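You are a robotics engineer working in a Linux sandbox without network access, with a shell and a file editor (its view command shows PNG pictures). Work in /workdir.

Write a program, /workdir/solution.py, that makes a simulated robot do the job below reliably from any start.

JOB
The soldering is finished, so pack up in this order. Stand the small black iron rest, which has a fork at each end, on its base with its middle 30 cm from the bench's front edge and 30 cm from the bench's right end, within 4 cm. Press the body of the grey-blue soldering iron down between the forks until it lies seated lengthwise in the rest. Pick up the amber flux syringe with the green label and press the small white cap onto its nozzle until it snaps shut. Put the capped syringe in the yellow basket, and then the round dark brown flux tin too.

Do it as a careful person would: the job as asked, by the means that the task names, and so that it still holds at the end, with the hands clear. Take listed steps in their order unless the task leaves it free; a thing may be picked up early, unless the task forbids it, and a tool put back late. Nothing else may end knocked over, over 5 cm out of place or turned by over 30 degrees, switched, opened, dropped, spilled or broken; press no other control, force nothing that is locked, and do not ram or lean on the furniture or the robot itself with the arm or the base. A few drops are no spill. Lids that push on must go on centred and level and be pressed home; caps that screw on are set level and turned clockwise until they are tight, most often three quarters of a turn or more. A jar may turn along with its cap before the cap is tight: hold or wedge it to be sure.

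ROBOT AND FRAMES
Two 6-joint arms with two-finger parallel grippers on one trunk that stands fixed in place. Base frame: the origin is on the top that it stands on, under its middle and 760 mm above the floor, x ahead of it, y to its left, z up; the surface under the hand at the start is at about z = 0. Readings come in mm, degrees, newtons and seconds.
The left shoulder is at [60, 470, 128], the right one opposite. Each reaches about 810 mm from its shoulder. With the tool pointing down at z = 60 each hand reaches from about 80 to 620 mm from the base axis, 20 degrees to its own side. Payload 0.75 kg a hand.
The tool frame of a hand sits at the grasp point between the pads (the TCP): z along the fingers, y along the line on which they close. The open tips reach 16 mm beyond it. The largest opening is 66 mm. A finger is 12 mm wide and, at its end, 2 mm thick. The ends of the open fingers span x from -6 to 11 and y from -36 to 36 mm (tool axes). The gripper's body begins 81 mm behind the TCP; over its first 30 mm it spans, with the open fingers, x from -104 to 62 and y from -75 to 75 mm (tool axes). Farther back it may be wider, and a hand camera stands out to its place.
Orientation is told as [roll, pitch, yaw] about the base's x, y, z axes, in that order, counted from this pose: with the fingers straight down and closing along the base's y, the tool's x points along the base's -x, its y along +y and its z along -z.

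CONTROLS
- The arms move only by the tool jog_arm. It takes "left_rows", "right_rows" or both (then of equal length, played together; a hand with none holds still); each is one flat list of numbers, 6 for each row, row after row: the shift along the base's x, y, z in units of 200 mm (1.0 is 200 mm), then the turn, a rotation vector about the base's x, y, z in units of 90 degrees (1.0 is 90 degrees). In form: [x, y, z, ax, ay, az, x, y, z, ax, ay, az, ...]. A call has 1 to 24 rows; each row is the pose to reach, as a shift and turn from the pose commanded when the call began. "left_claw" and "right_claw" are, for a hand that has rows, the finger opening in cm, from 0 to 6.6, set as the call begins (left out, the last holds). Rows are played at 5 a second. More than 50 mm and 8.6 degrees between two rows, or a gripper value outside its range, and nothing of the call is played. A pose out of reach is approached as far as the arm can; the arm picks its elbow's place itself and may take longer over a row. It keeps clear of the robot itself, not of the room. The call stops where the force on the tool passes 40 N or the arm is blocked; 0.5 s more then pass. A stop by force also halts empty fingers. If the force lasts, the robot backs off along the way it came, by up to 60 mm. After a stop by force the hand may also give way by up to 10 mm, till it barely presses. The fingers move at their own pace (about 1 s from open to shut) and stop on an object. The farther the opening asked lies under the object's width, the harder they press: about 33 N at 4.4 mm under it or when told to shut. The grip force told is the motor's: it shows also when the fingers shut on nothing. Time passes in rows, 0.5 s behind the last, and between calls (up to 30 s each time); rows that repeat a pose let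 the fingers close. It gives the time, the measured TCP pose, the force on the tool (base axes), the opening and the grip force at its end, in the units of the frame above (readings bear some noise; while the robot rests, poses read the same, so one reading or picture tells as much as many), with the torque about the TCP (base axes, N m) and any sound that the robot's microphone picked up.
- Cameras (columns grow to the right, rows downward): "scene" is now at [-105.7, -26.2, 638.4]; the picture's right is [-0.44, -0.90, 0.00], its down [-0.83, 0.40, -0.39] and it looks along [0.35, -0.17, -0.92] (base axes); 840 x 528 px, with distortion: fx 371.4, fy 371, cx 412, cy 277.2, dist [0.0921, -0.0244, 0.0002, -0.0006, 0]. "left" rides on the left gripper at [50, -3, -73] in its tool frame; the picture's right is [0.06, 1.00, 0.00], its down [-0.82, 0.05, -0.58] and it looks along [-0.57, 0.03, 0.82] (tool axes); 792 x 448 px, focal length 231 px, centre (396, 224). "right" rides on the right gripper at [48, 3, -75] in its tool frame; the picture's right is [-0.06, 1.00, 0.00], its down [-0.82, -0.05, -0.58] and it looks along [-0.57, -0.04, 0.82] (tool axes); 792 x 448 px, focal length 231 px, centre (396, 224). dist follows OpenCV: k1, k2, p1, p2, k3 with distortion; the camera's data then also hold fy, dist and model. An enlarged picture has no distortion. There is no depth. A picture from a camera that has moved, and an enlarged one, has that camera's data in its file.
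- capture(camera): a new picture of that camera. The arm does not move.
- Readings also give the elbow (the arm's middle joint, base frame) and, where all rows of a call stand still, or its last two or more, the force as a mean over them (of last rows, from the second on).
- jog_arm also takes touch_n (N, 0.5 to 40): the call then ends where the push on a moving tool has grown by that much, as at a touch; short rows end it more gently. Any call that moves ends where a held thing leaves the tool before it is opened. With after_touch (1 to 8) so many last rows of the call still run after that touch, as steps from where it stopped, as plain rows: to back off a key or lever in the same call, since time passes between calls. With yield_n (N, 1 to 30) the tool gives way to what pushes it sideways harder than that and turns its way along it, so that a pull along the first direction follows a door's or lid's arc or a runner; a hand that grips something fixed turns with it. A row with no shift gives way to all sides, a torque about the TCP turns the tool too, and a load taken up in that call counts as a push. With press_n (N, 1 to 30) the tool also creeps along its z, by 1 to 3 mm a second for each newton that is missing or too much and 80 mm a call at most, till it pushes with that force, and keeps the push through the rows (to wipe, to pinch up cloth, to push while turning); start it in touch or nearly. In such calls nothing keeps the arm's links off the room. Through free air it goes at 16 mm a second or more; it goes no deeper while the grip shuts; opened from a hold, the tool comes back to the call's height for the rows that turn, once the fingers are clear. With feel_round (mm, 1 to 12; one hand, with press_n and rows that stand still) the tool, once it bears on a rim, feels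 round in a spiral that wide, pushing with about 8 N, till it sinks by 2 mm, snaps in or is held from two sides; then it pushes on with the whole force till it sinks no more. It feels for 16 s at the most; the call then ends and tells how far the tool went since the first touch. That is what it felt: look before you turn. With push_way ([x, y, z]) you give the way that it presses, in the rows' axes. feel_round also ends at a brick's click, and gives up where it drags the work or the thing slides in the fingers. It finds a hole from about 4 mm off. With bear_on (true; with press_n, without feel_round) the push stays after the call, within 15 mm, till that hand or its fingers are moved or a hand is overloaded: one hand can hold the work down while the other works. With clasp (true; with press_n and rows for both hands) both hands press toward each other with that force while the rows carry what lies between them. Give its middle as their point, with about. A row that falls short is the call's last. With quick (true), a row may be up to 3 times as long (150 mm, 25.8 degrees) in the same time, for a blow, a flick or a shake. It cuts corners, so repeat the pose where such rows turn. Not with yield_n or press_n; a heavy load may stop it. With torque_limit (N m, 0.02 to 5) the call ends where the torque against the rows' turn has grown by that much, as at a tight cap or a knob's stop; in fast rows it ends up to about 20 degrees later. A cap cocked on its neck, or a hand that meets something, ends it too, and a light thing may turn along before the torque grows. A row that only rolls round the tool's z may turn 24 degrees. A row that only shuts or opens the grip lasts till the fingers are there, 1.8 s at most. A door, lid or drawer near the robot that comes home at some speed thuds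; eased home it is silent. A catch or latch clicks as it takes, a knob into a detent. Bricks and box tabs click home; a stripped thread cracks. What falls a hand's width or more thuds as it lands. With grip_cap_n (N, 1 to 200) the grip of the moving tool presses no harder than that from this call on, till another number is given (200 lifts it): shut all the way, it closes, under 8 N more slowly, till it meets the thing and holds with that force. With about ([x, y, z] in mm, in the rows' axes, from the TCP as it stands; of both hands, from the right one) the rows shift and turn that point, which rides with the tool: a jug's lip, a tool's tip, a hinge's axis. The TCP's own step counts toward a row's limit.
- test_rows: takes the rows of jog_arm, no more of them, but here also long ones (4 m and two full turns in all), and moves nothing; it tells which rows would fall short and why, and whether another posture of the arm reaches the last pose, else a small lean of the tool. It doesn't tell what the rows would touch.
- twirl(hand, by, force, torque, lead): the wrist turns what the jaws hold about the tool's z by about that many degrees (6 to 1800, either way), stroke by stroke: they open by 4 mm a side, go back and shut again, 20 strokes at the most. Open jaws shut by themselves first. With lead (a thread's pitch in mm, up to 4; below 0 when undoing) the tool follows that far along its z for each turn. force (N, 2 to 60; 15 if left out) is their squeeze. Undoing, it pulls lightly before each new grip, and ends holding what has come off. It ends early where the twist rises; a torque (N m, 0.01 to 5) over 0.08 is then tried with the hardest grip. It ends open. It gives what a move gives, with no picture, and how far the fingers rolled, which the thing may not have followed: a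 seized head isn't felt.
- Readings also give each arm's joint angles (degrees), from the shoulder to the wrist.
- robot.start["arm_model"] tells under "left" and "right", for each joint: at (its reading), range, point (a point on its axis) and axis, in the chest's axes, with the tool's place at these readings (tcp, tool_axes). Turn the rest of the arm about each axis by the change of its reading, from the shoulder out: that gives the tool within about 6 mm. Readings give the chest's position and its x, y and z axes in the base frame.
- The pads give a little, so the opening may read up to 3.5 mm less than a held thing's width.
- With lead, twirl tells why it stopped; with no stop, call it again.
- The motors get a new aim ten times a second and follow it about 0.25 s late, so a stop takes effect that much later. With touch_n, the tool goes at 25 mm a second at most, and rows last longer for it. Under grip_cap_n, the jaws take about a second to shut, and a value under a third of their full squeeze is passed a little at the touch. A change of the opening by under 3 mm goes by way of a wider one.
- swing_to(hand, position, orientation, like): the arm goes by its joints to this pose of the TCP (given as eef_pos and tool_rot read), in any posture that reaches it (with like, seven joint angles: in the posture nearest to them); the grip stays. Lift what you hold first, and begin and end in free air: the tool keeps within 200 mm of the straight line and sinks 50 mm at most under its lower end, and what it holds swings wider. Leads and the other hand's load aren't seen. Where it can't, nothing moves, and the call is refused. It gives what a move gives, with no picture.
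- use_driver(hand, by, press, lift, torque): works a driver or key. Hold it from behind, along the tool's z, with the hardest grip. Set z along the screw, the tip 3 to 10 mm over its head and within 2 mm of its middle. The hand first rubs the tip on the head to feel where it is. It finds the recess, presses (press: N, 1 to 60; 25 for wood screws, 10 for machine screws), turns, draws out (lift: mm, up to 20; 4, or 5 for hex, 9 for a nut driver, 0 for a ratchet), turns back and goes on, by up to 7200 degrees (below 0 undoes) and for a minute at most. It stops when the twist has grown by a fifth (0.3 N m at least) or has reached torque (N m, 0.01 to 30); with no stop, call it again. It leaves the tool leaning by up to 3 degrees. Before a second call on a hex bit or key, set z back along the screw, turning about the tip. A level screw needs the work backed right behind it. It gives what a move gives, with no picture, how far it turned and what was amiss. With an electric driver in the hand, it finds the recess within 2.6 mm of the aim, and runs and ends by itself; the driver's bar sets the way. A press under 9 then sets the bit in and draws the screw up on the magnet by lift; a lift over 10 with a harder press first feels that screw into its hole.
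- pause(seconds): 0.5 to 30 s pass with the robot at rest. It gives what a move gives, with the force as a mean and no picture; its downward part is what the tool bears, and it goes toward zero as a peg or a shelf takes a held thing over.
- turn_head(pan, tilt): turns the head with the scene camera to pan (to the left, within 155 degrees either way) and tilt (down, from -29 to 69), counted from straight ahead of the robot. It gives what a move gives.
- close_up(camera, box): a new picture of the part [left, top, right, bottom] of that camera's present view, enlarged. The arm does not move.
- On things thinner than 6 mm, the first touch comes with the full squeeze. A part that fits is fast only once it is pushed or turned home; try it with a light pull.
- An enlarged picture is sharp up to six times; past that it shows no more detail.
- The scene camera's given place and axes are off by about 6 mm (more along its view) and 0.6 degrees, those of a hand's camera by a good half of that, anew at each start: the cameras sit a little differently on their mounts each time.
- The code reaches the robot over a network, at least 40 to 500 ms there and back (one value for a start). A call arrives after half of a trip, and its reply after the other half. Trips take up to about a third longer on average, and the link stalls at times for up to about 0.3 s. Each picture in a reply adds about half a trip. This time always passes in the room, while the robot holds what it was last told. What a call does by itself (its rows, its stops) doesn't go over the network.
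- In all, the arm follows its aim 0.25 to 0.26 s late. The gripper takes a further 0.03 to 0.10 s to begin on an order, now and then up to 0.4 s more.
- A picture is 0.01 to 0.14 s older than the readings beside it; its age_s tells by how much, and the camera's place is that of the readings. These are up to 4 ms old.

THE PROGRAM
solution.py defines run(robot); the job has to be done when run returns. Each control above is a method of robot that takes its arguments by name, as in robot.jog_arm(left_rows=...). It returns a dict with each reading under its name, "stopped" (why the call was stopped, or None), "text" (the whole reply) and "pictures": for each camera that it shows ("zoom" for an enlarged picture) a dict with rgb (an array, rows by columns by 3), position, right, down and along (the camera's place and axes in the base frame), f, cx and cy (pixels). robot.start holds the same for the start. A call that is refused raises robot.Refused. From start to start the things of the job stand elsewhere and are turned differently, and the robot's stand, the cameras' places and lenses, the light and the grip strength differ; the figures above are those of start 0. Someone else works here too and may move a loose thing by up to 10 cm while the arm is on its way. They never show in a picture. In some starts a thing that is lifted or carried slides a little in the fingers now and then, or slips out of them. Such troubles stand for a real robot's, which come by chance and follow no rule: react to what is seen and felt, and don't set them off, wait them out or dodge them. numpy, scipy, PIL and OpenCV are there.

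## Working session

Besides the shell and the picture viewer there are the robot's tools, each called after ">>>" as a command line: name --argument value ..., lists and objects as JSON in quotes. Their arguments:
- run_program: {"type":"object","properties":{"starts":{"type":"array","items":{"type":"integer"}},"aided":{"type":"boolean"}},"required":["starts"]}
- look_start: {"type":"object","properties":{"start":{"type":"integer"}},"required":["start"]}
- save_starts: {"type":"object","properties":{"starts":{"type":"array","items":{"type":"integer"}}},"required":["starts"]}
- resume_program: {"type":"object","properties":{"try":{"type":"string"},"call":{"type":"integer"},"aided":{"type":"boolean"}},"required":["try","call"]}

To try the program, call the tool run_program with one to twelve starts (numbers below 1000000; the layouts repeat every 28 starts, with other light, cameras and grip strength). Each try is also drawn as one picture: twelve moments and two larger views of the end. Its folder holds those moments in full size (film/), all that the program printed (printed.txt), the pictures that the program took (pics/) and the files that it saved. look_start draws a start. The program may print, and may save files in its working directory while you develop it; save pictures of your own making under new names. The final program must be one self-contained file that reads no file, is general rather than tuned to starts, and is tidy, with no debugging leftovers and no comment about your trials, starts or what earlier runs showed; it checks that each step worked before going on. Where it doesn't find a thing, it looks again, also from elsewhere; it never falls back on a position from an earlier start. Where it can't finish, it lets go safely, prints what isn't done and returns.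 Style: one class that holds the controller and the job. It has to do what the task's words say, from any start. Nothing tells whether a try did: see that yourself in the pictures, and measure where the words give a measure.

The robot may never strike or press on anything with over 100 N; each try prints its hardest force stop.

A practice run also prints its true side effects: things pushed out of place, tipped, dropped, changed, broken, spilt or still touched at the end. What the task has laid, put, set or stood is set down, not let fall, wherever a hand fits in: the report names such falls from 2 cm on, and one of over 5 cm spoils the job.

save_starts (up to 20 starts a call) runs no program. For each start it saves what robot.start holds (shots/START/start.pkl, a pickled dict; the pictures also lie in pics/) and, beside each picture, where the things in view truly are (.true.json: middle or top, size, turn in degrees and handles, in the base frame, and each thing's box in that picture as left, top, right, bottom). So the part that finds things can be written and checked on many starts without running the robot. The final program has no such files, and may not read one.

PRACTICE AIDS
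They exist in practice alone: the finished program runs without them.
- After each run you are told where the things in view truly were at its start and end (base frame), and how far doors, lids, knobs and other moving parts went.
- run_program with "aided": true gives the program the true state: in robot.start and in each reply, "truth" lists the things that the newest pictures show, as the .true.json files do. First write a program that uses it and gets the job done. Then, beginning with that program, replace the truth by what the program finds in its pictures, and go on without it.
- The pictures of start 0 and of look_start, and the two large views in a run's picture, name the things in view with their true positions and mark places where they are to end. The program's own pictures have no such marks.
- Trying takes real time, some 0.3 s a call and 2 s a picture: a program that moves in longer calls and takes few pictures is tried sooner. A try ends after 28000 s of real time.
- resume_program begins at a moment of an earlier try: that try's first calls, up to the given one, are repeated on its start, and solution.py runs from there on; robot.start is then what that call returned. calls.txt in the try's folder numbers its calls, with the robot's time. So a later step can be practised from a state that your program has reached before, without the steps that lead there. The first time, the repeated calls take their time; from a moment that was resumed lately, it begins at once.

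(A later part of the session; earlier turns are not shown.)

```bash
cd /workdir && cat src/p0.py src/p1.py
```

```text
"""Pack up the soldering bench: rest, iron, capped syringe and flux tin.

The head camera is calibrated on the wood grain of the bench, which also gives a map of that grain.
Each hand camera is calibrated on its own fingers and finds its place on the map, which corrects the
motor readings. Things are found by colour and measured by fitting their outlines. Units are mm and
degrees; a pose is a 4 x 4 matrix in the base frame; a hand's pose is that of the point between its
fingertips.
"""
import re
from functools import lru_cache
from itertools import product

import cv2
import numpy as np
from numpy.linalg import inv, norm
from scipy.ndimage import grey_dilation
from scipy.optimize import least_squares
from scipy.spatial import ConvexHull
from scipy.spatial.transform import Rotation

SIDE = {'right': 1, 'left': -1}
SHOULDER = {hand: np.array([60.0, -470.0 * side, 128.2]) for hand, side in SIDE.items()}
UPPER_ARM = np.array([60.0, 0.0, 300.0])
FOREARM = 300.0
WRIST_TO_TCP = 200.0
TCP_TO_TIPS = np.array([3.3, 0.0, 17.0])
JOINT_LOW = np.array([-170, -100, 22, -170, 15, -170])
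JOINT_HIGH = np.array([170, 67, 174, 170, 122, 170])
JOINT_MARGIN = np.array([12, 12, 36, 12, 12, 12])
# How far an arm's model may be off: six joint angles, three shifts of its base and two tilts.
ARM_DOUBT = np.array([1.5, 0.7, 0.7, 4, 1.5, 3, 5, 5, 3, 0.4, 0.4])
STIFFNESS = np.array([1.0, 3.8, 5.5, 1.4, 1.2, 0.2])  # N m for each degree that a command leads its joint
ROW_UNITS = np.array([200, 200, 200, 90, 90, 90])

MAP_CORNER = np.array([-260, -720])
MAP_SIZE = (780, 1140)
SURVEY_VIEWS = ((80, 69), (35, 42), (-40, 42), (-80, 69), (0, 69))
SEARCH_VIEWS = ((0, 69), (-70, 69), (70, 69))

RIM_HEIGHT = 94
PILE_HEIGHT = RIM_HEIGHT + 20  # allowed for broad things that lie across the basket's rim; slim ones get half
ROUND = ('cap', 'tin')

# Tones relative to the bench's wood: the usual value and the tolerance.
COLOURS = {
    'wood': ((-0.1, 0.06, 0.0), (0.6, 0.18, 0.035)),
    'black': ((-0.15, -0.25, 0.03), (0.45, 0.13, 0.035)),
    'blue': ((-0.1, -0.55, 0.02), (1.3, 0.17, 0.05)),
    'amber': ((0.25, 0.48, 0.18), (0.6, 0.27, 0.09)),
    'green': ((0.0, -0.35, 0.18), (0.8, 0.2, 0.09)),
    'white': ((0.95, -0.26, 0.03), (0.45, 0.15, 0.05)),
    'brown': ((-0.15, -0.04, 0.052), (0.7, 0.14, 0.03)),
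    'yellow': ((0.2, 1.6, 0.9), (1.2, 1.6, 0.75)),
}
# How a thing looks from above: the heights of its origin and of its top, the radius of its corners, the
# least score of a match, and its patches of colour, each as (colour, least x, greatest x, half width).
LOOKS = {
    'basket': (0, RIM_HEIGHT, 38, 0.25, [('yellow', -119, 119, 66)]),
    'syringe': (9, 10, 0, 0.4, [('amber', -36, -15, 9), ('green', -15, 21, 9), ('amber', 21, 36, 9),
                                ('white', 36, 43, 6)]),
    'rest': (0, 8, 5, 0.35, [('black', -56, 56, 23)]),
    'iron': (8.5, 11, 4, 0.5, [('blue', -58, 58, 11)]),
    'tin': (5, 7, 27, 0.33, [('brown', -27, 27, 27)]),
    'cap': (6, 7, 7, 0.5, [('white', -7, 7, 7)]),
}
# The share of a thing's outline that has to lie on edges for the thing to count as seen, from afar and from close by.
FAR_FIT = {'basket': 0.35, 'syringe': 0.4, 'rest': 0.45, 'iron': 0.42, 'tin': 0.5, 'cap': 0.62}
NEAR_FIT = {'basket': 0.35, 'syringe': 0.42, 'rest': 0.5, 'iron': 0.5, 'tin': 0.45, 'cap': 0.56}

# Where the fingertips take a thing off the bench, in its own frame: the choices of x, the z, and the choices of yaw.
GRIPS = {
    'rest': ((34, -46), 6.5, (90, 270)),
    'iron': ((9,), -5.5, (0, 180)),
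    'syringe': ((0,), -5.5, (0, 180)),
    'cap': ((0,), -3.5, range(0, 360, 15)),
    'tin': ((0,), -3.8, range(0, 360, 15)),
}
# Further choices for a thing that lies awkwardly: of sideways lean, of shift along the thing, and of lift.
SPARE_GRIPS = {
    'rest': ((0, 12, -12, 18, -18, 24, -24), (0,), (0, 4)),
    'iron': ((0, 12, -12, 18, -18, 24, -24), (0, -15, 20, -28, 40, -60), (0, 4)),
    'syringe': ((0, 12, -12), (0, -15, 15, -28, 28), (0, 2)),
    'cap': ((0,), (0,), (0, 4)),
    'tin': ((0,), (0,), (0, 4)),
}
WIDTH = {'rest': 8, 'iron': 20, 'syringe': 18, 'cap': 13, 'tin': 53}
OPENING = {'rest': 28, 'iron': 33, 'syringe': 36, 'cap': 33, 'tin': 66}
IRON_HEIGHT = 17
TIN_THICKNESS = 10

REST_GOAL = (300, 300, 0)  # from the bench's front right corner
IRON_SEAT = (-21, 0, 26.5)  # in the rest's frame
CAP_SEAT = (49, 0, 0)  # in the syringe's frame

PLAY = 20
RELEASE = 7
HOVER = 45
CARRY = 22
SAFE_GAP = 15
WALL_GAP = 5
PILE_GAP = 10
TURNS = sorted(range(-165, 181, 15), key=abs)
ROUNDS = 16


class PackUp:
    """The controller and the job."""

    def __init__(self, robot):
        self.robot = robot
        self.state = dict(robot.start)
        self.random = np.random.default_rng(0)
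        self.shapes = self.make_shapes()
        self.fence = self.skin(self.shapes['fence'])
        self.mount = {camera: np.eye(4) for camera in ('scene', *SIDE)}
        self.arm_error = {hand: np.zeros_like(ARM_DOUBT) for hand in SIDE}
        self.arm_covariance = {hand: np.diag(ARM_DOUBT ** 2) for hand in SIDE}
        self.lead = {hand: np.zeros(6) for hand in SIDE}
        self.retreat = {}
        self.barred = []
        self.loads = {hand: {} for hand in SIDE}
        self.gripped = {}
        self.dropped = set()
        self.rolls = dict.fromkeys(LOOKS, 0)
        self.sightings = {}
        self.places = {'robot': np.eye(4)}
        self.cells = np.dstack([*(np.indices(MAP_SIZE) + MAP_CORNER[:, None, None]), np.zeros(MAP_SIZE)])
        self.bare = np.zeros(MAP_SIZE, np.uint8)
        self.grain = self.wood = self.corner = self.pile = self.yellow = self.cap_sound = None
        self.surveyed = self.capped = self.cap_fell = False
        self.stowed = {}

    # ------------------------------------------------------------------ geometry

    @staticmethod
    def frame(shift=(0, 0, 0), turn=(0, 0, 0)):
        """The pose with this position and rotation vector."""
        pose = np.eye(4)
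        pose[:3, :3] = cv2.Rodrigues(np.radians(np.asarray(turn, float)))[0]
        pose[:3, 3] = shift
        return pose

    @staticmethod
    def apply(pose, points):
        return np.asarray(points, float) @ pose[:3, :3].T + pose[:3, 3]

    @staticmethod
    def step_to(start, end):
        """The shift and the rotation vector, in base axes, that lead from one pose to another."""
        turn = Rotation.from_matrix(end[:3, :3] @ start[:3, :3].T).as_rotvec(degrees=True)
        return np.r_[end[:3, 3] - start[:3, 3], turn]

    @staticmethod
    def heading(pose):
        return np.degrees(np.arctan2(pose[1, 0], pose[0, 0]))

    def stepped(self, pose, step):
        result = self.frame(turn=step[3:]) @ pose
        result[:3, 3] = pose[:3, 3] + step[:3]
        return result

    def raised(self, pose, height):
        return self.frame((0, 0, height)) @ pose

    def backed(self, pose):
        return pose @ self.frame((0, 0, -HOVER))

    def pointing_down(self, point, yaw, pitch=0):
        """A hand pose with its x axis (the camera's side) toward yaw, leaning to that side by pitch."""
        return self.frame(point, (0, 0, yaw)) @ self.frame(turn=(0, pitch, 0)) @ self.frame(turn=(180, 0, 0))

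    def standing(self, point, yaw):
        """The pose of the syringe as it stands on its flange, under a point."""
        return self.frame((*point[:2], 43), (0, 0, yaw)) @ self.frame(turn=(0, -90, 0))

    # ------------------------------------------------------------------ shapes, as lists of convex parts

    @staticmethod
    def part(points):
        hull = ConvexHull(points)
        return {'points': hull.points, 'faces': hull.simplices, 'planes': np.unique(hull.equations.round(5), axis=0)}

    def moved(self, pose, parts):
        return [{'points': self.apply(pose, part['points']), 'faces': part['faces'],
                 'planes': part['planes'] @ inv(pose)}
                for part in parts]

    def box(self, xs, ys, zs):
        return self.part(list(product(xs, ys, zs)))

    def slab(self, *levels):
        """A part through level rounded rectangles, each as (z, half length, half width, corner radius)."""
        arc = np.radians(np.linspace(0, 90, 7))
        return self.part([(sx * (length - radius + radius * np.cos(a)), sy * (width - radius + radius * np.sin(a)), z)
                          for z, length, width, radius in levels for sx, sy, a in product((1, -1), (1, -1), arc)])

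    def disc(self, *levels):
        """A part that is round about z, through (z, radius) levels."""
        return self.slab(*[(z, radius, radius, radius) for z, radius in levels])

    def rod(self, *sections, widen=1.0):
        """A part that is round about x, through (x, radius) sections."""
        return self.part([(x, widen * radius * np.cos(a), radius * np.sin(a))
                          for x, radius in sections for a in np.radians(np.arange(0, 360, 15))])

    def make_shapes(self):
        forks = [self.box(xs, ys, zs) for xs in ((30, 38), (-50, -42))
                 for ys, zs in (((-12, 12), (4, 18)), ((12, 17), (4, 28)), ((-17, -12), (4, 28)))]
        mast = [self.disc((0, 50), (65, 50)), self.disc((65, 35), (100, 35)),
                *self.moved(self.frame((0, 0, 80), (0, -17.4, 0)), [self.disc((0, 18), (480, 18))])]
        base = [self.disc((0, 102), (5, 102)), self.disc((5, 70), (85, 70)), self.disc((85, 42), (150, 42)),
                self.box((-198, -60), (-50, 50), (0, 70))]
        guarded = [self.disc((0, 115), (90, 115)), self.disc((90, 70), (150, 70)),
                   self.box((-210, 0), (-70, 70), (0, 103))]
        feet = [self.frame((x, y, 0)) for x, y, _ in SHOULDER.values()]
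        return {
            'robot': mast + [part for foot in feet for part in self.moved(foot, base)],
            'fence': [self.box((-400, -60), (-1, 1), (195, 260)),
                      *(part for foot in feet for part in self.moved(foot, guarded))],
            'forearm': [self.box((-22, 22), (-38, 38), (0, FOREARM + 20))],
            'wrist': [self.box((-25, 19), (-75, 75), (-130, -92)), self.box((19, 60), (-14, 14), (-128, -88)),
                      self.box((-108, -25), (-24, 24), (-175, -113)), self.box((-45, 35), (-40, 40), (-217, -120))],
            'rest': [self.slab((0, 56, 22, 5), (4, 56, 22, 5)), *forks],
            'iron': [self.slab((-8.5, 56, 8.2, 3), (-6.7, 57.7, 10, 4), (6.7, 57.7, 10, 4), (8.5, 56, 8.2, 3)),
                     self.rod((57.8, 7), (69, 4)), self.rod((69, 2.6), (105, 2.6), (117.3, 0.3))],
            'syringe': [self.rod((-43, 9), (-37, 9), widen=4 / 3), self.rod((-37, 9), (-15, 9)),
                        self.rod((-15, 9), (21, 9)), self.rod((21, 9), (36, 9)), self.rod((36, 8.6), (43, 5))],
            'cap': [self.disc((-6, 5.65), (-5, 6.2), (5, 6.2), (6, 5.65))],
            'tin': [self.disc((-5, 26), (4, 26)), self.disc((4, 26.2), (5, 26.2))],
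            'hollow': [self.slab((4, 91, 31, 24), (86, 110, 56, 30), (PILE_HEIGHT, 111, 57, 30))],
            'long walls': [self.part([(x, side * y, z) for x in (-100, 100)
                                      for y, z in ((33, 0), (57, RIM_HEIGHT), (66, RIM_HEIGHT))])
                           for side in (1, -1)],
            'basket': [self.slab((0, 98, 40, 32), (85, 112, 58, 30)),
                       self.slab((RIM_HEIGHT - 0.1, 111, 57, 31), (RIM_HEIGHT, 111, 57, 31)),
                       self.slab((85, 117, 66, 37), (RIM_HEIGHT, 117, 66, 37))],
        }

    def roll_shape(self, name, roll):
        """Roll a thing about the x axis of its frame."""
        self.shapes[name] = self.moved(self.frame(turn=(roll, 0, 0)), self.shapes[name])
        self.rolls[name] = (self.rolls[name] + roll) % 360

    @lru_cache(maxsize=32)
    def fingers(self, opening):
        """Both fingers, through sections given as (z, least x, greatest x, inner y, outer y)."""
        tip, knee, root = (0, -4.7, 4.7, 0, 0.4), (-45, -19.6, 12.6, 3.7, 23), (-70, -28, 23, 6, 27.3)
        slide = (-90, -24, 18, 7, 27.3)
        return [self.part([(x, side * (opening / 2 + y), z) for z, *span in pair for x in span[:2] for y in span[2:]])
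                for pair in ((tip, knee), (knee, root, slide)) for side in (1, -1)]

    def scenery(self, *skip):
        """The pose and the parts of everything known, but for the things and hands to skip."""
        items = [(pose, self.shapes[name]) for name, pose in self.places.items() if name not in skip]
        for hand in (hand for hand in SIDE if hand not in skip):
            items.append((self.pose(hand), self.fingers(self.opening(hand))))
            items += [(self.held(hand, name), self.shapes[name]) for name in self.loads[hand] if name not in skip]
        return items

    def skin(self, parts):
        """Points spread over the parts' surfaces, about 4 mm apart."""
        for part in (part for part in parts if 'skin' not in part):
            corners = part['points'][part['faces']]
            areas = norm(np.cross(corners[:, 1] - corners[:, 0], corners[:, 2] - corners[:, 0]), axis=1) / 2
            faces = self.random.choice(corners, int(areas.sum() / 16), p=areas / areas.sum())
            weights = self.random.dirichlet((1, 1, 1), len(faces))
            part['skin'] = np.vstack([part['points'], np.einsum('ij,ijk->ik', weights, faces)])
        return np.vstack([part['skin'] for part in parts])

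    @staticmethod
    def outside(part, points):
        """How far each point lies outside a part."""
        return (points @ part['planes'][:, :3].T + part['planes'][:, 3]).max(-1)

    def gap(self, pose, parts, points):
        """The least distance between the parts and the points, counted up to 30 mm."""
        points, least = self.apply(inv(pose), points), 30
        for part in parts:
            near = points
            for axis, (low, high) in enumerate(zip(part['points'].min(0) - least, part['points'].max(0) + least)):
                near = near[(near[:, axis] > low) & (near[:, axis] < high)]
            least = self.outside(part, near).min(initial=least)
        return least

    # ------------------------------------------------------------------ kinematics

    def links(self, hand, joints):
        """Poses of the forearm (at the elbow) and of the hand."""
        side = SIDE[hand]
        upper = self.frame(SHOULDER[hand], (0, 0, side * joints[0])) @ self.frame(turn=(0, joints[1], 0))
        fore = upper @ self.frame(UPPER_ARM, (0, joints[2], 0)) @ self.frame(turn=(0, 0, side * joints[3]))
        wrist = fore @ self.frame((0, 0, FOREARM), (0, joints[4], 0)) @ self.frame(turn=(0, 0, side * joints[5]))
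        return fore, wrist @ self.frame(TCP_TO_TIPS + (0, 0, WRIST_TO_TCP))

    def solve(self, hand, pose):
        """Joint angles for a hand pose, with the elbow up; the arm is stretched if it is too far."""
        side = SIDE[hand]
        x, y, z = self.apply(pose, -TCP_TO_TIPS - (0, 0, WRIST_TO_TCP)) - SHOULDER[hand]
        reach, upper = norm((x, y, z)), norm(UPPER_ARM)
        crank = np.arctan2(UPPER_ARM[0], UPPER_ARM[2])
        lift = np.arccos(min(1, (reach ** 2 + upper ** 2 - FOREARM ** 2) / (2 * reach * upper)))
        bend = np.arccos(min(1, (reach ** 2 - upper ** 2 - FOREARM ** 2) / (2 * upper * FOREARM)))
        waist, shoulder, elbow = np.degrees([np.arctan2(y, x), np.arccos(z / reach) - lift - crank, bend + crank])
        rest = inv(self.frame(turn=(0, 0, waist)) @ self.frame(turn=(0, shoulder + elbow, 0))) @ pose
        roll, pitch, twist = np.degrees([np.arctan2(rest[1, 2], rest[0, 2]), np.arccos(np.clip(rest[2, 2], -1, 1)),
                                         np.arctan2(rest[2, 1], -rest[2, 0])])
        return np.array([side * waist, shoulder, elbow, side * roll, pitch, side * twist])

    def base_error(self, hand, error):
        return self.frame(SHOULDER[hand] + error[6:9], (*error[9:], 0)) @ self.frame(-SHOULDER[hand])

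    def motors(self, hand, pose):
        """The joint readings at which a hand truly has a pose."""
        return self.solve(hand, inv(self.base_error(hand, self.arm_error[hand])) @ pose) - self.arm_error[hand][:6]

    def joint_room(self, hand, pose):
        """How much of its usual margin the tightest joint has left at a pose."""
        joints = self.motors(hand, pose)
        return min(((joints - JOINT_LOW) / JOINT_MARGIN).min(), (JOINT_HIGH - joints).min() / JOINT_MARGIN.min())

    def reading(self, hand):
        """The hand's pose as its motors tell it."""
        pose = self.frame(self.state[f'{hand}_eef_pos'])
        pose[:3, :3] = Rotation.from_euler('xyz', self.state[f'{hand}_tool_rot'], degrees=True).as_matrix()
        return pose @ self.frame(turn=(0, 180, 0)) @ self.frame(TCP_TO_TIPS)

    def joints(self, hand):
        return self.solve(hand, self.reading(hand))

    def correction(self, hand, error):
        """What turns the present readings into true poses, if the arm's model has this error."""
        joints = np.delete(self.state[f'{hand}_joint angles'], 2)
        return self.base_error(hand, error) @ self.links(hand, joints + error[:6])[1] @ inv(self.links(hand, joints)[1])

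    def pose(self, hand):
        return self.correction(hand, self.arm_error[hand]) @ self.reading(hand)

    def held(self, hand, name):
        return self.pose(hand) @ self.loads[hand][name]

    def opening(self, hand):
        return self.state[f'{hand}_width']

    def slipped(self, hand):
        """Say if a hand's fingers have shut farther than its load allows."""
        return bool(self.loads[hand]) and self.opening(hand) < self.gripped[hand] - 5.5

    def call(self, control, **arguments):
        """Use a control; keep track of the cap's last sound, and of how far the joints creep toward their commands."""
        commands = {hand: self.joints(hand) + self.lead[hand] for hand in SIDE}
        reply = getattr(self.robot, control)(**arguments)
        self.state.update(reply)
        self.cap_sound = [self.cap_sound, *re.findall('snap|pop', str(reply.get('heard')))][-1]
        self.lead = {hand: commands[hand] - self.joints(hand) for hand in SIDE}
        return reply
```

```bash
cd /workdir && cat src/p4.py
```

```text
    # ------------------------------------------------------------------ planning

    def obstacles(self, *skip):
        """Points on all but the things and hands to skip."""
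        items = self.scenery(*skip)
        for hand in (hand for hand in SIDE if hand not in skip):
            elbow, tips = self.links(hand, self.solve(hand, self.pose(hand)))
            items += [(elbow, self.shapes['forearm']), (tips, self.shapes['wrist'])]
        return np.vstack([self.apply(self.places['basket'], self.pile),
                          *(self.apply(pose, self.skin(parts)) for pose, parts in items)])

    def hand_shape(self, opening, loads):
        held = [{**part, 'held': True} for name, pose in loads.items() for part in self.moved(pose, self.shapes[name])]
        return [*self.fingers(opening), *self.shapes['wrist'], *held]

    def lowest(self, pose, parts):
        return min(self.apply(pose, part['points'])[:, 2].min() for part in parts)

    def clearance(self, hand, pose, parts, obstacles):
        """The room that a forearm and its hand have at a pose; a fence keeps them before the mast and off the bases."""
        if any(norm(self.step_to(pose, barred)) < 12 for barred in self.barred):
            return 0
        elbow = self.links(hand, self.solve(hand, pose))[0]
        return min(self.lowest(pose, self.shapes['wrist']), self.gap(pose, parts, obstacles),
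                   self.gap(pose, [part for part in parts if 'held' not in part], self.fence),
                   *(self.gap(elbow, self.shapes['forearm'], points) for points in (obstacles, self.fence)))

    def easiest(self, options, least=0.1):
        """The choice that leaves joints and hands the most room, early ones preferred; None if all have too little.

        Each option is a choice and its stations; a station is what clearance() takes.
        """
        best = None
        for choice, stations in options:
            ease = 1
            for hand, pose, *_ in stations:
                if ease > least:
                    ease = min(ease, self.joint_room(hand, pose))
            for station in stations:
                if ease > least:
                    ease = min(ease, self.clearance(*station) / SAFE_GAP)
            if ease > least:
                best, least = choice, ease + 0.1
            if least >= 1:
                break
        return best

    def nearest_first(self, options):
        """Options in the order of how high their first two stations are, and how far joints and loads have to move."""
        poses = {hand: self.pose(hand) for hand in SIDE}
        joints = {hand: self.solve(hand, poses[hand]) for hand in SIDE}

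        def effort(hand, pose, *_):
            carried = len(self.loads[hand]) * norm(pose[:3, 3] - poses[hand][:3, 3])
            return norm(self.solve(hand, pose) - joints[hand]) + pose[2, 3] + 0.5 * carried

        return sorted(options, key=lambda option: sum(effort(*station) for station in option[1][:2]))

    @staticmethod
    def eased(count):
        """Shares of a way that takes 'count' steps at full pace, with a gentle start and end."""
        paces = np.convolve(np.ones(int(count) + 1), (1, 1, 1, 0.3))
        return np.cumsum(paces) / paces.sum()

    def arc(self, hand, start, end):
        """Poses close together on the way from one set of joint angles to another."""
        poses = [self.links(hand, joints)[1] for joints in np.linspace(start, end, 11)]
        steps = np.array([self.step_to(*pair) for pair in zip(poses, poses[1:])])
        count = 10 * max(norm(steps[:, :3], axis=1).max() / 28, norm(steps[:, 3:], axis=1).max() / 6.5)
        return [self.links(hand, start + share * (end - start))[1] for share in self.eased(count)]

    def detours(self, hand, start, end):
        """Ways between two poses, as joint angles: lifted, drawn inward or through chance points; easy ones first."""
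        low, high = np.array([JOINT_LOW + 3, JOINT_HIGH - 3]) + self.arm_error[hand][:6]

        def way(lift, pull):
            corners = []
            for pose in (start, end):
                inward = (SHOULDER[hand] - pose[:3, 3])[:2]
                rise = max(0, min(start[2, 3], end[2, 3]) + lift - pose[2, 3])
                corner = self.frame((*inward * pull / norm(inward), rise)) @ pose
                corners.append(self.solve(hand, corner).clip(low, high))
            return np.array([self.solve(hand, start), *corners, self.solve(hand, end)])

        def bent(joints):
            joints = np.insert(joints, 2, self.random.uniform(joints[1:3].min(0), joints[1:3].max(0)), axis=0)
            for corner, size in zip(joints[1:4], self.random.uniform((0, 0.7, 0), 1)):
                pose = self.stepped(self.links(hand, corner)[1], size * self.random.normal(0, (35, 35, 15, 10, 10, 15)))
                corner[:] = self.solve(hand, pose).clip(low, high)
            return joints

        def effort(joints):
            joints = np.linspace(joints[:-1], joints[1:], 4, axis=1).reshape(-1, 6)
            tips = np.array([self.links(hand, angles)[1][:3, 3] for angles in joints])
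            return norm(np.diff(np.hstack([tips, joints]), axis=0), axis=1).sum() + 3 * tips[:, 2].max()

        ways = [way(lift, pull) for lift, pull in product(range(0, 251, 25), (0, 50, 100, 160))]
        yield from ways[:12:4]
        for count in (10, 20, 40):
            yield from sorted(ways + [bent(joints) for joints in ways[4:32] * count], key=effort)

    def route(self, hand, end, parts):
        """The first clear way to a pose, as legs of poses; it may come close to things only near its ends."""
        start, obstacles = self.pose(hand), self.obstacles(hand)

        def room(pose):
            return min(self.clearance(hand, pose, parts, obstacles), self.lowest(pose, parts))

        def spare(pose):
            needed = min(gap - 2 + 0.15 * norm(pose[:3, 3] - point) for point, gap in ends)
            return room(pose) - min(1.3 * SAFE_GAP, needed)

        ends, best, best_spare = [(pose[:3, 3], room(pose)) for pose in (start, end)], None, -SAFE_GAP
        for way in self.detours(hand, start, end):
            legs = [self.arc(hand, *pair) for pair in zip(way, way[1:]) if not np.allclose(*pair, atol=0.05)]
            least = 0
            for pose in (pose for leg in legs for pose in leg):
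                if least > best_spare:
                    least = min(least, spare(pose))
            if least > best_spare:
                best, best_spare = legs, least + 3
            if best_spare >= 0:
                break
        if best is None:
            self.barred.append(end)
        self.require(best is not None, f'the {hand} hand has no clear way')
        return best

    # ------------------------------------------------------------------ moving

    def rows(self, hand, start, aims):
        """The argument that commands a hand from one set of joint angles through others."""
        first, *ends = (self.links(hand, joints)[1] @ self.frame(-TCP_TO_TIPS) for joints in (start, *aims))
        return {f'{hand}_rows': np.ravel([self.step_to(first, end) / ROW_UNITS for end in ends]).tolist()}

    def in_reach(self, hand, pose):
        """Say if the robot's own checks allow a hand to go to a pose close by."""
        rows = self.rows(hand, self.joints(hand), [self.motors(hand, pose)])
        return 'every row is in reach' in self.robot.test_rows(**rows)['text']

    def drive(self, hand, aims, **options):
        """Command sets of joint angles that lie close together, and wait for the arm."""
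        last = self.joints(hand) + self.lead[hand]
        for batch in (aims[first:first + 21] for first in range(0, len(aims), 21)):
            rows = self.rows(hand, last, [*batch, batch[-1], batch[-1]])
            stopped = self.call('jog_arm', **rows, **options)['stopped']
            last = self.joints(hand) if stopped else batch[-1]
            self.lead[hand] = last - self.joints(hand)
            self.require(not stopped, f'the {hand} arm was {stopped}')
            self.require(not self.slipped(hand), f'the load of the {hand} hand has slipped')

    @staticmethod
    def dead_band(joints):
        """The least and the greatest lead of each joint's command at which friction holds the joint still."""
        shoulder, forearm = np.radians(np.cumsum(joints[1:3]))
        reach = (UPPER_ARM @ (np.cos(shoulder), 0, np.sin(shoulder)) + FOREARM * np.sin(forearm)) / 1000
        sag = np.array([0, 1.25 - 4.3 * reach, 0.1 - 1.4 * reach, 0, 0, 0])
        friction = np.array([0.1, 0.25 + 1.9 * reach, 0.42, 0.22, 0.26, 0.05])
        return sag - friction, sag + friction

    def follow(self, hand, poses):
        """Move through poses that lie close together, leading each joint by its sag and friction."""
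        path = np.array([self.motors(hand, pose) for pose in (self.pose(hand), *poses)])
        path += self.joints(hand) - path[0]
        leads = [np.clip(self.lead[hand], *self.dead_band(path[0]))]
        for before, joints in zip(path, path[1:]):
            leads.append(np.clip(leads[-1] + np.clip(12 * (joints - before), -1.3, 1.3), *self.dead_band(joints)))
        self.lead[hand] = leads[0]
        self.drive(hand, path[1:] + leads[1:])
        self.lead[hand] = np.where(np.ptp(path, axis=0) > 0.5, leads[-1], self.lead[hand])

    def slide(self, hand, end, stride=10):
        """Move straight to a pose."""
        start = self.pose(hand)
        step = self.step_to(start, end)
        count = max(norm(step[:3]) / stride, norm(step[3:]) / 4)
        self.follow(hand, [self.stepped(start, share * step) for share in self.eased(count)])

    def settle(self, hand, pose, tolerance=1.0):
        """Move straight to a pose, and make up for what the soft joints leave undone unless the hand is resisted."""
        for _ in range(4):
            error = self.step_to(self.pose(hand), pose)
            if norm(error[:3] / tolerance) < 1 and norm(error[3:]) < 2:
                return
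            self.slide(hand, pose)
            arrived = norm(self.step_to(self.pose(hand), pose)[:3]) < 13
            if not arrived:
                self.barred.append(pose)
            self.require(arrived, f'the {hand} hand is held up')
            if norm(self.state[f'{hand}_wrist_force']) > 20:
                self.ease_off(hand)
                return

    def push_lead(self, hand, force):
        """How far the commands have to lead the joints for a hand to press straight down with this many newtons."""
        joints = self.joints(hand)
        heights = np.array([self.links(hand, joints + turn)[1][2, 3] for turn in np.eye(7, 6) * 0.1])
        return force * (heights[-1] - heights[:-1]) / np.radians(0.1) / 1000 / STIFFNESS

    def ease_off(self, hand):
        joints = self.joints(hand)
        self.drive(hand, joints + np.linspace(self.lead[hand], np.mean(self.dead_band(joints), axis=0), 4)[1:])

    def press(self, hand, force):
        """Press straight down on what the hand or its load touches, and ease off."""
        start = self.joints(hand) + self.lead[hand]
        self.drive(hand, np.linspace(start, start + self.push_lead(hand, force), 6)[1:])
        self.ease_off(hand)

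    def feel(self, hand, force, **options):
        """Let the hand creep down till it presses with this force, and ease off."""
        if self.call('jog_arm', **{f'{hand}_rows': [0] * 36}, press_n=force, **options)['stopped']:
            self.lead[hand] = np.zeros(6)
        else:
            self.lead[hand] = self.push_lead(hand, force)
            self.ease_off(hand)

    def travel(self, hand, pose):
        """Move by a clear way to a pose, which is where the hand returns to after any trouble close by."""
        self.retreat.pop(hand, None)
        for leg in self.route(hand, pose, self.hand_shape(self.opening(hand), self.loads[hand])):
            self.follow(hand, leg)
        self.retreat[hand] = pose

    def back_off(self, hand, pose):
        self.retreat.pop(hand, None)
        self.slide(hand, pose)

    def set_claw(self, hand, opening):
        self.drive(hand, [self.joints(hand) + self.lead[hand]], **{f'{hand}_claw': min(opening, 66) / 10})

    def park(self, hand):
        """Take a hand out of the way of the other and of the head camera; a load stays low over the bare bench."""
        pose = self.pointing_down(SHOULDER[hand] + (170, 110 * SIDE[hand], 50), 180 + 33 * SIDE[hand])
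        if self.loads[hand]:
            parts, obstacles = self.hand_shape(self.opening(hand), self.loads[hand]), self.obstacles(hand)
            other_base = SHOULDER[hand] * (1, -1, 0)
            spots = sorted(self.spots(25, self.pose(hand)), key=lambda spot: -min(norm(spot - other_base), 830))
            height = CARRY - self.lowest(self.pointing_down((0, 0, 0), 0), parts)
            poses = (self.pointing_down(spot + (0, 0, height), 120 * SIDE[hand] + turn)
                     for spot in spots for turn in TURNS[:13])
            pose = self.easiest((pose, [(hand, pose, parts, obstacles)]) for pose in poses)
            self.require(pose is not None, f'there is no room for the {hand} hand to wait')
        if norm(self.step_to(self.pose(hand), pose)) > SAFE_GAP:
            self.travel(hand, pose)

    @staticmethod
    def require(condition, trouble):
        if not condition:
            raise RuntimeError(trouble)
```

```bash
cd /workdir && cat src/p5.py
```

```text
    # ------------------------------------------------------------------ picking up and setting down

    def grips(self, name, pitches=(0, 7, -7, 15, -15), leans=(0,), shifts=(0,), lifts=(0,)):
        """Hand poses in a thing's own frame that take it off the bench; they pitch about their closing line."""
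        xs, z, yaws = GRIPS[name]
        yaws = [yaw for yaw in yaws if yaw % 90 == 0 or self.rolls[name] % 180 == 0]
        return [self.pointing_down((x + shift, 0, z + lift), yaw, pitch) @ self.frame(turn=(lean, 0, 0))
                for lean, lift, pitch, shift, x, yaw in product(leans, lifts, pitches, shifts, xs, yaws)]

    def over_grip(self, name, grip, height=0):
        """The hand's pose that high over a grip on a thing, such that the open fingers stay off the bench."""
        pose, bench = self.places[name] @ grip, np.clip(self.lowest(self.places[name], self.shapes[name]), 0, 3)
        return self.raised(pose, height + max(0, bench + 1.2 - self.lowest(pose, self.fingers(OPENING[name]))))

    def stations(self, hand, name, loads, *skip):
        """A function that gives the stations of a hand that comes down to a pose to take or leave a thing."""
        obstacles, parts = self.obstacles(hand, name, *skip), self.hand_shape(OPENING[name], loads)
        return lambda pose: [(hand, self.raised(pose, height), parts, obstacles) for height in (0, HOVER)]

    def choose_grip(self, hand, name, grips, least=0.1, skip=()):
        stations = self.stations(hand, name, {}, *skip, *(each for each in SIDE if not self.loads[each]))
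        return self.easiest(((grip, stations(self.over_grip(name, grip))) for grip in grips), least)

    def measure_propped(self, name, view):
        """Fit a thing that may lie on another or on its side, by this view and the one in which it was found."""
        pose, sighting = self.places[name], self.sightings.pop(name)
        if name == 'cap':
            return self.measure_any_way(name, pose, self.enlarge(view, name, pose), 3)
        ray = (sighting['pose'] - pose)[:3, 3]
        rolls = {'iron': (0, 30, -30, 60, -60, 90), 'syringe': (0, 90)}.get(name, (0, 15, -15))
        guesses = [self.frame(ray * height / ray[2]) @ pose @ self.frame(turn=(0, pitch, 0))
                   @ self.frame(turn=(roll, 0, 0))
                   for height, pitch, roll in product((2, 10, 18, 26), (0, 10, -10), rolls)]
        for spread in ((3, 3, 3, 8, 4, 4), (2, 2, 2, 4, 2, 2)):
            fits = [self.fit(self.shapes[name], guess, [sighting, view], spread, self.scenery(*self.places))
                    for guess in guesses]
            guesses = [pose for pose, _ in sorted(fits, key=lambda found: -found[1])[:5]]
        return self.fit(self.shapes[name], guesses[0], [view], np.ones(6), self.scenery(name))

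    def remeasure(self, name, view):
        """Measure a thing from close by, and see that it is still there; if the cap is not, it may have tumbled."""
        rise = 1 if view['placed'] and name != 'rest' else 3
        pose, quality = self.measure(name, self.places[name], view, 3, rise, 0.3)
        if name in self.sightings and name in WIDTH and (quality < NEAR_FIT[name] + 0.1 or name in self.dropped):
            propped, better = self.measure_propped(name, view)
            pose, quality = self.best([(pose, quality), (propped, better + (0.05 if name in self.dropped else -0.05))])
        if name == 'cap' and quality <= NEAR_FIT[name]:
            self.dropped.add(name)
        self.require(quality > NEAR_FIT[name], f'the {name} is not where it was')
        self.sightings.pop(name, None)
        self.note_place(name, pose)

    def measure_load(self, name, view):
        """Measure a load, which may have slid or pivoted, in the hand that took the view; say if that worked."""
        hand = view['camera']
        pose, screens = self.pose(hand), self.scenery(name)
        parts = self.moved(self.loads[hand][name], self.shapes[name])
        spread, slips = (3, 1.5, 2, 2, 4, 2), product((0, -7, 7), (0, 4), (0, -15, 15))
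        if name == 'cap':
            spread, slips = (2, 1.5, 1, 0, 0, 0), [(0, 0, 0)]
        fits = [self.fit(parts, pose @ self.frame((x, 0, z), (0, turn, 0)), [view], spread, screens)
                for x, z, turn in slips]
        slid, better = self.best(fits)
        seen, quality = self.best([fits[0], (slid, better - 0.1)])
        if quality > 0.35:
            self.loads[hand][name] = inv(pose) @ seen @ self.loads[hand][name]
        return quality > 0.35

    def check_load(self, name, view):
        self.require(self.measure_load(name, view), f'the {name} is not in the hand as it was')

    def grasp(self, hand, width):
        """Shut the fingers; unless they meet something of about this width, open them again."""
        opening = self.opening(hand)
        self.set_claw(hand, 0)
        self.gripped[hand] = width
        holding = abs(self.opening(hand) - width) < 5.5
        if not holding:
            self.set_claw(hand, opening)
        self.require(holding, f'the {hand} hand missed its grip')

    def approach(self, hand, name, grip, height):
        """Bring a hand that high over a grip, with an idle hand out of its way, and measure the thing from there."""
        for other in SIDE:
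            if other != hand and not self.loads[other]:
                self.park(other)
        self.set_claw(hand, OPENING[name])
        self.travel(hand, self.over_grip(name, grip, height))
        self.remeasure(name, self.look(hand))

    def pick(self, hand, name, grip):
        self.approach(hand, name, grip, HOVER)
        self.settle(hand, self.over_grip(name, grip, CARRY), 2.5)
        self.remeasure(name, self.look(hand))
        self.settle(hand, self.over_grip(name, grip), (2, 2, 0.9))
        self.grasp(hand, WIDTH[name])
        self.loads[hand][name] = inv(self.pose(hand)) @ self.places.pop(name)
        self.dropped.discard(name)
        self.slide(hand, self.raised(self.pose(hand), CARRY))
        if name == 'iron':
            self.roll_shape(name, 90 * (self.opening(hand) < IRON_HEIGHT + 0.7) - self.rolls[name])
        view = self.look(hand)
        self.check_load(name, view)
        self.review([view, self.look_round(*SEARCH_VIEWS[0])])

    def aim(self, hand, name, goal, height=0):
        """The pose at which a hand holds its load that high over a goal."""
        return self.raised(goal, height) @ inv(self.loads[hand][name])

    def set_down(self, hand, name, goal):
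        """Carry a load to a pose on the bench and let it touch there; by feel, if the load cannot be measured."""
        self.travel(hand, self.aim(hand, name, goal, CARRY))
        if self.measure_load(name, self.look(hand)):
            self.settle(hand, self.aim(hand, name, goal, 8), 3)
            self.slide(hand, self.aim(hand, name, goal, -1), 4)
            self.press(hand, 2)
        else:
            self.feel(hand, 2, push_way=[0, 0, -1])

    def let_go(self, hand, name, sink=0):
        """Open the hand, lift it off its load, which has that far to sink, and see that the load stays."""
        self.places[name] = self.raised(self.held(hand, name), -sink)
        self.loads[hand].clear()
        self.set_claw(hand, OPENING[name])
        self.back_off(hand, self.raised(self.pose(hand), HOVER))
        self.remeasure(name, self.look(hand))

    def lay_aside(self, hand, taker='right', grips=()):
        """Lay what a hand holds on a free spot near by, where the taker can use one of the grips, if any are given."""
        for name in list(self.loads[hand]):
            own, takers = self.stations(hand, name, self.loads[hand]), self.stations(taker, name, {}, hand)
            upright = self.pointing_down((0, 0, 0), self.heading(self.pose(hand)))
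            heading = self.heading(upright @ self.loads[hand][name])
            sink = 0 if name == 'cap' else 2
            goals = (self.frame(spot + (0, 0, LOOKS[name][0] + sink + 1), (0, 0, heading + turn))
                     for spot in self.spots(50, self.pose(hand)) for turn in TURNS[:13])
            goal = self.easiest((goal, own(self.aim(hand, name, goal)) + further)
                                for goal in goals for further in [takers(goal @ grip) for grip in grips] or [[]])
            self.require(goal is not None, f'there is no room to lay the {name} down')
            self.set_down(hand, name, goal)
            self.let_go(hand, name, sink)
            self.park(hand)

    def take(self, hand, name, grips):
        self.make_handy(hand, name, grips)
        grip = self.choose_grip(hand, name, grips)
        self.require(grip is not None, f'there is no way to take the {name}')
        self.pick(hand, name, grip)

    def spare_grip(self, name):
        """A free hand and a grip with which it can move a thing, at worst brushing the job's other things; or None."""
        grips = self.grips(name, TURNS[:7], *SPARE_GRIPS[name])
        for skip, hand in product(((), WIDTH), (hand for hand in SIDE if not self.loads[hand])):
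            grip = self.choose_grip(hand, name, grips, 0.2, skip)
            if grip is not None:
                return hand, name, grip
        return None

    def make_handy(self, taker, name, grips):
        """Find a thing, see from above how it lies if it fell, and move it if the taker lacks room for the grips."""
        self.seek(name)
        if name in self.dropped and name in self.sightings and (spare := self.spare_grip(name)):
            self.approach(*spare, HOVER + CARRY)
        if self.choose_grip(taker, name, grips, 0.4) is None and (spare := self.spare_grip(name)):
            self.pick(*spare)
            self.lay_aside(spare[0], taker, [grip for grip in grips if np.isclose(grip[2, 2], grips[0][2, 2])])

    def hand_over(self, name, grips, width):
        """Pass a thing from the right hand to the left, which takes it across that width with one of the grips."""
        giver, laden = self.hand_shape(OPENING[name], {}), self.hand_shape(OPENING[name], self.loads['right'])
        taker, obstacles, pairs = self.hand_shape(width + PLAY, {}), self.obstacles(*SIDE), []
        for grip in grips:
            other = self.loads['right'][name] @ grip
            if self.gap(other, taker, self.skin(giver)) > SAFE_GAP / 2:
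                between = np.eye(4)
                turn, _ = Rotation.align_vectors([(0, 0, 1), other[:3, 2]], [(1, 0, 1), (-1, 0, 1)])
                between[:3, :3] = turn.as_matrix()
                pairs.append((grip, inv(between), inv(between) @ other))

        def options():
            spots = self.spots(40, self.frame((150, 0, 0)))[:150:2]
            for height, spot, yaw in product((40, 70, 100, 150), spots, range(0, 181, 20)):
                middle = self.pointing_down(spot + (0, 0, height), yaw)
                for grip, right, left in ((grip, middle @ right, middle @ left) for grip, right, left in pairs):
                    yield (grip, right), [('left', left, taker, obstacles), ('right', right, laden, obstacles),
                                          ('left', self.backed(left), taker, obstacles),
                                          ('right', self.backed(right), giver, obstacles)]

        plan = self.easiest(self.nearest_first(options()))
        self.require(plan, f'there is no room to hand the {name} over')
        grip, pose = plan
        self.set_claw('left', width + PLAY)
        self.travel('right', pose)
        self.travel('left', self.backed(self.held('right', name) @ grip))
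        self.check_load(name, self.look('right'))
        self.look('left')
        self.settle('left', self.held('right', name) @ grip, 1.5)
        self.grasp('left', width)
        self.loads['left'][name] = inv(grip)
        self.loads['right'].clear()
        self.set_claw('right', OPENING[name])
        self.back_off('right', self.backed(self.pose('right')))
        self.park('right')
```

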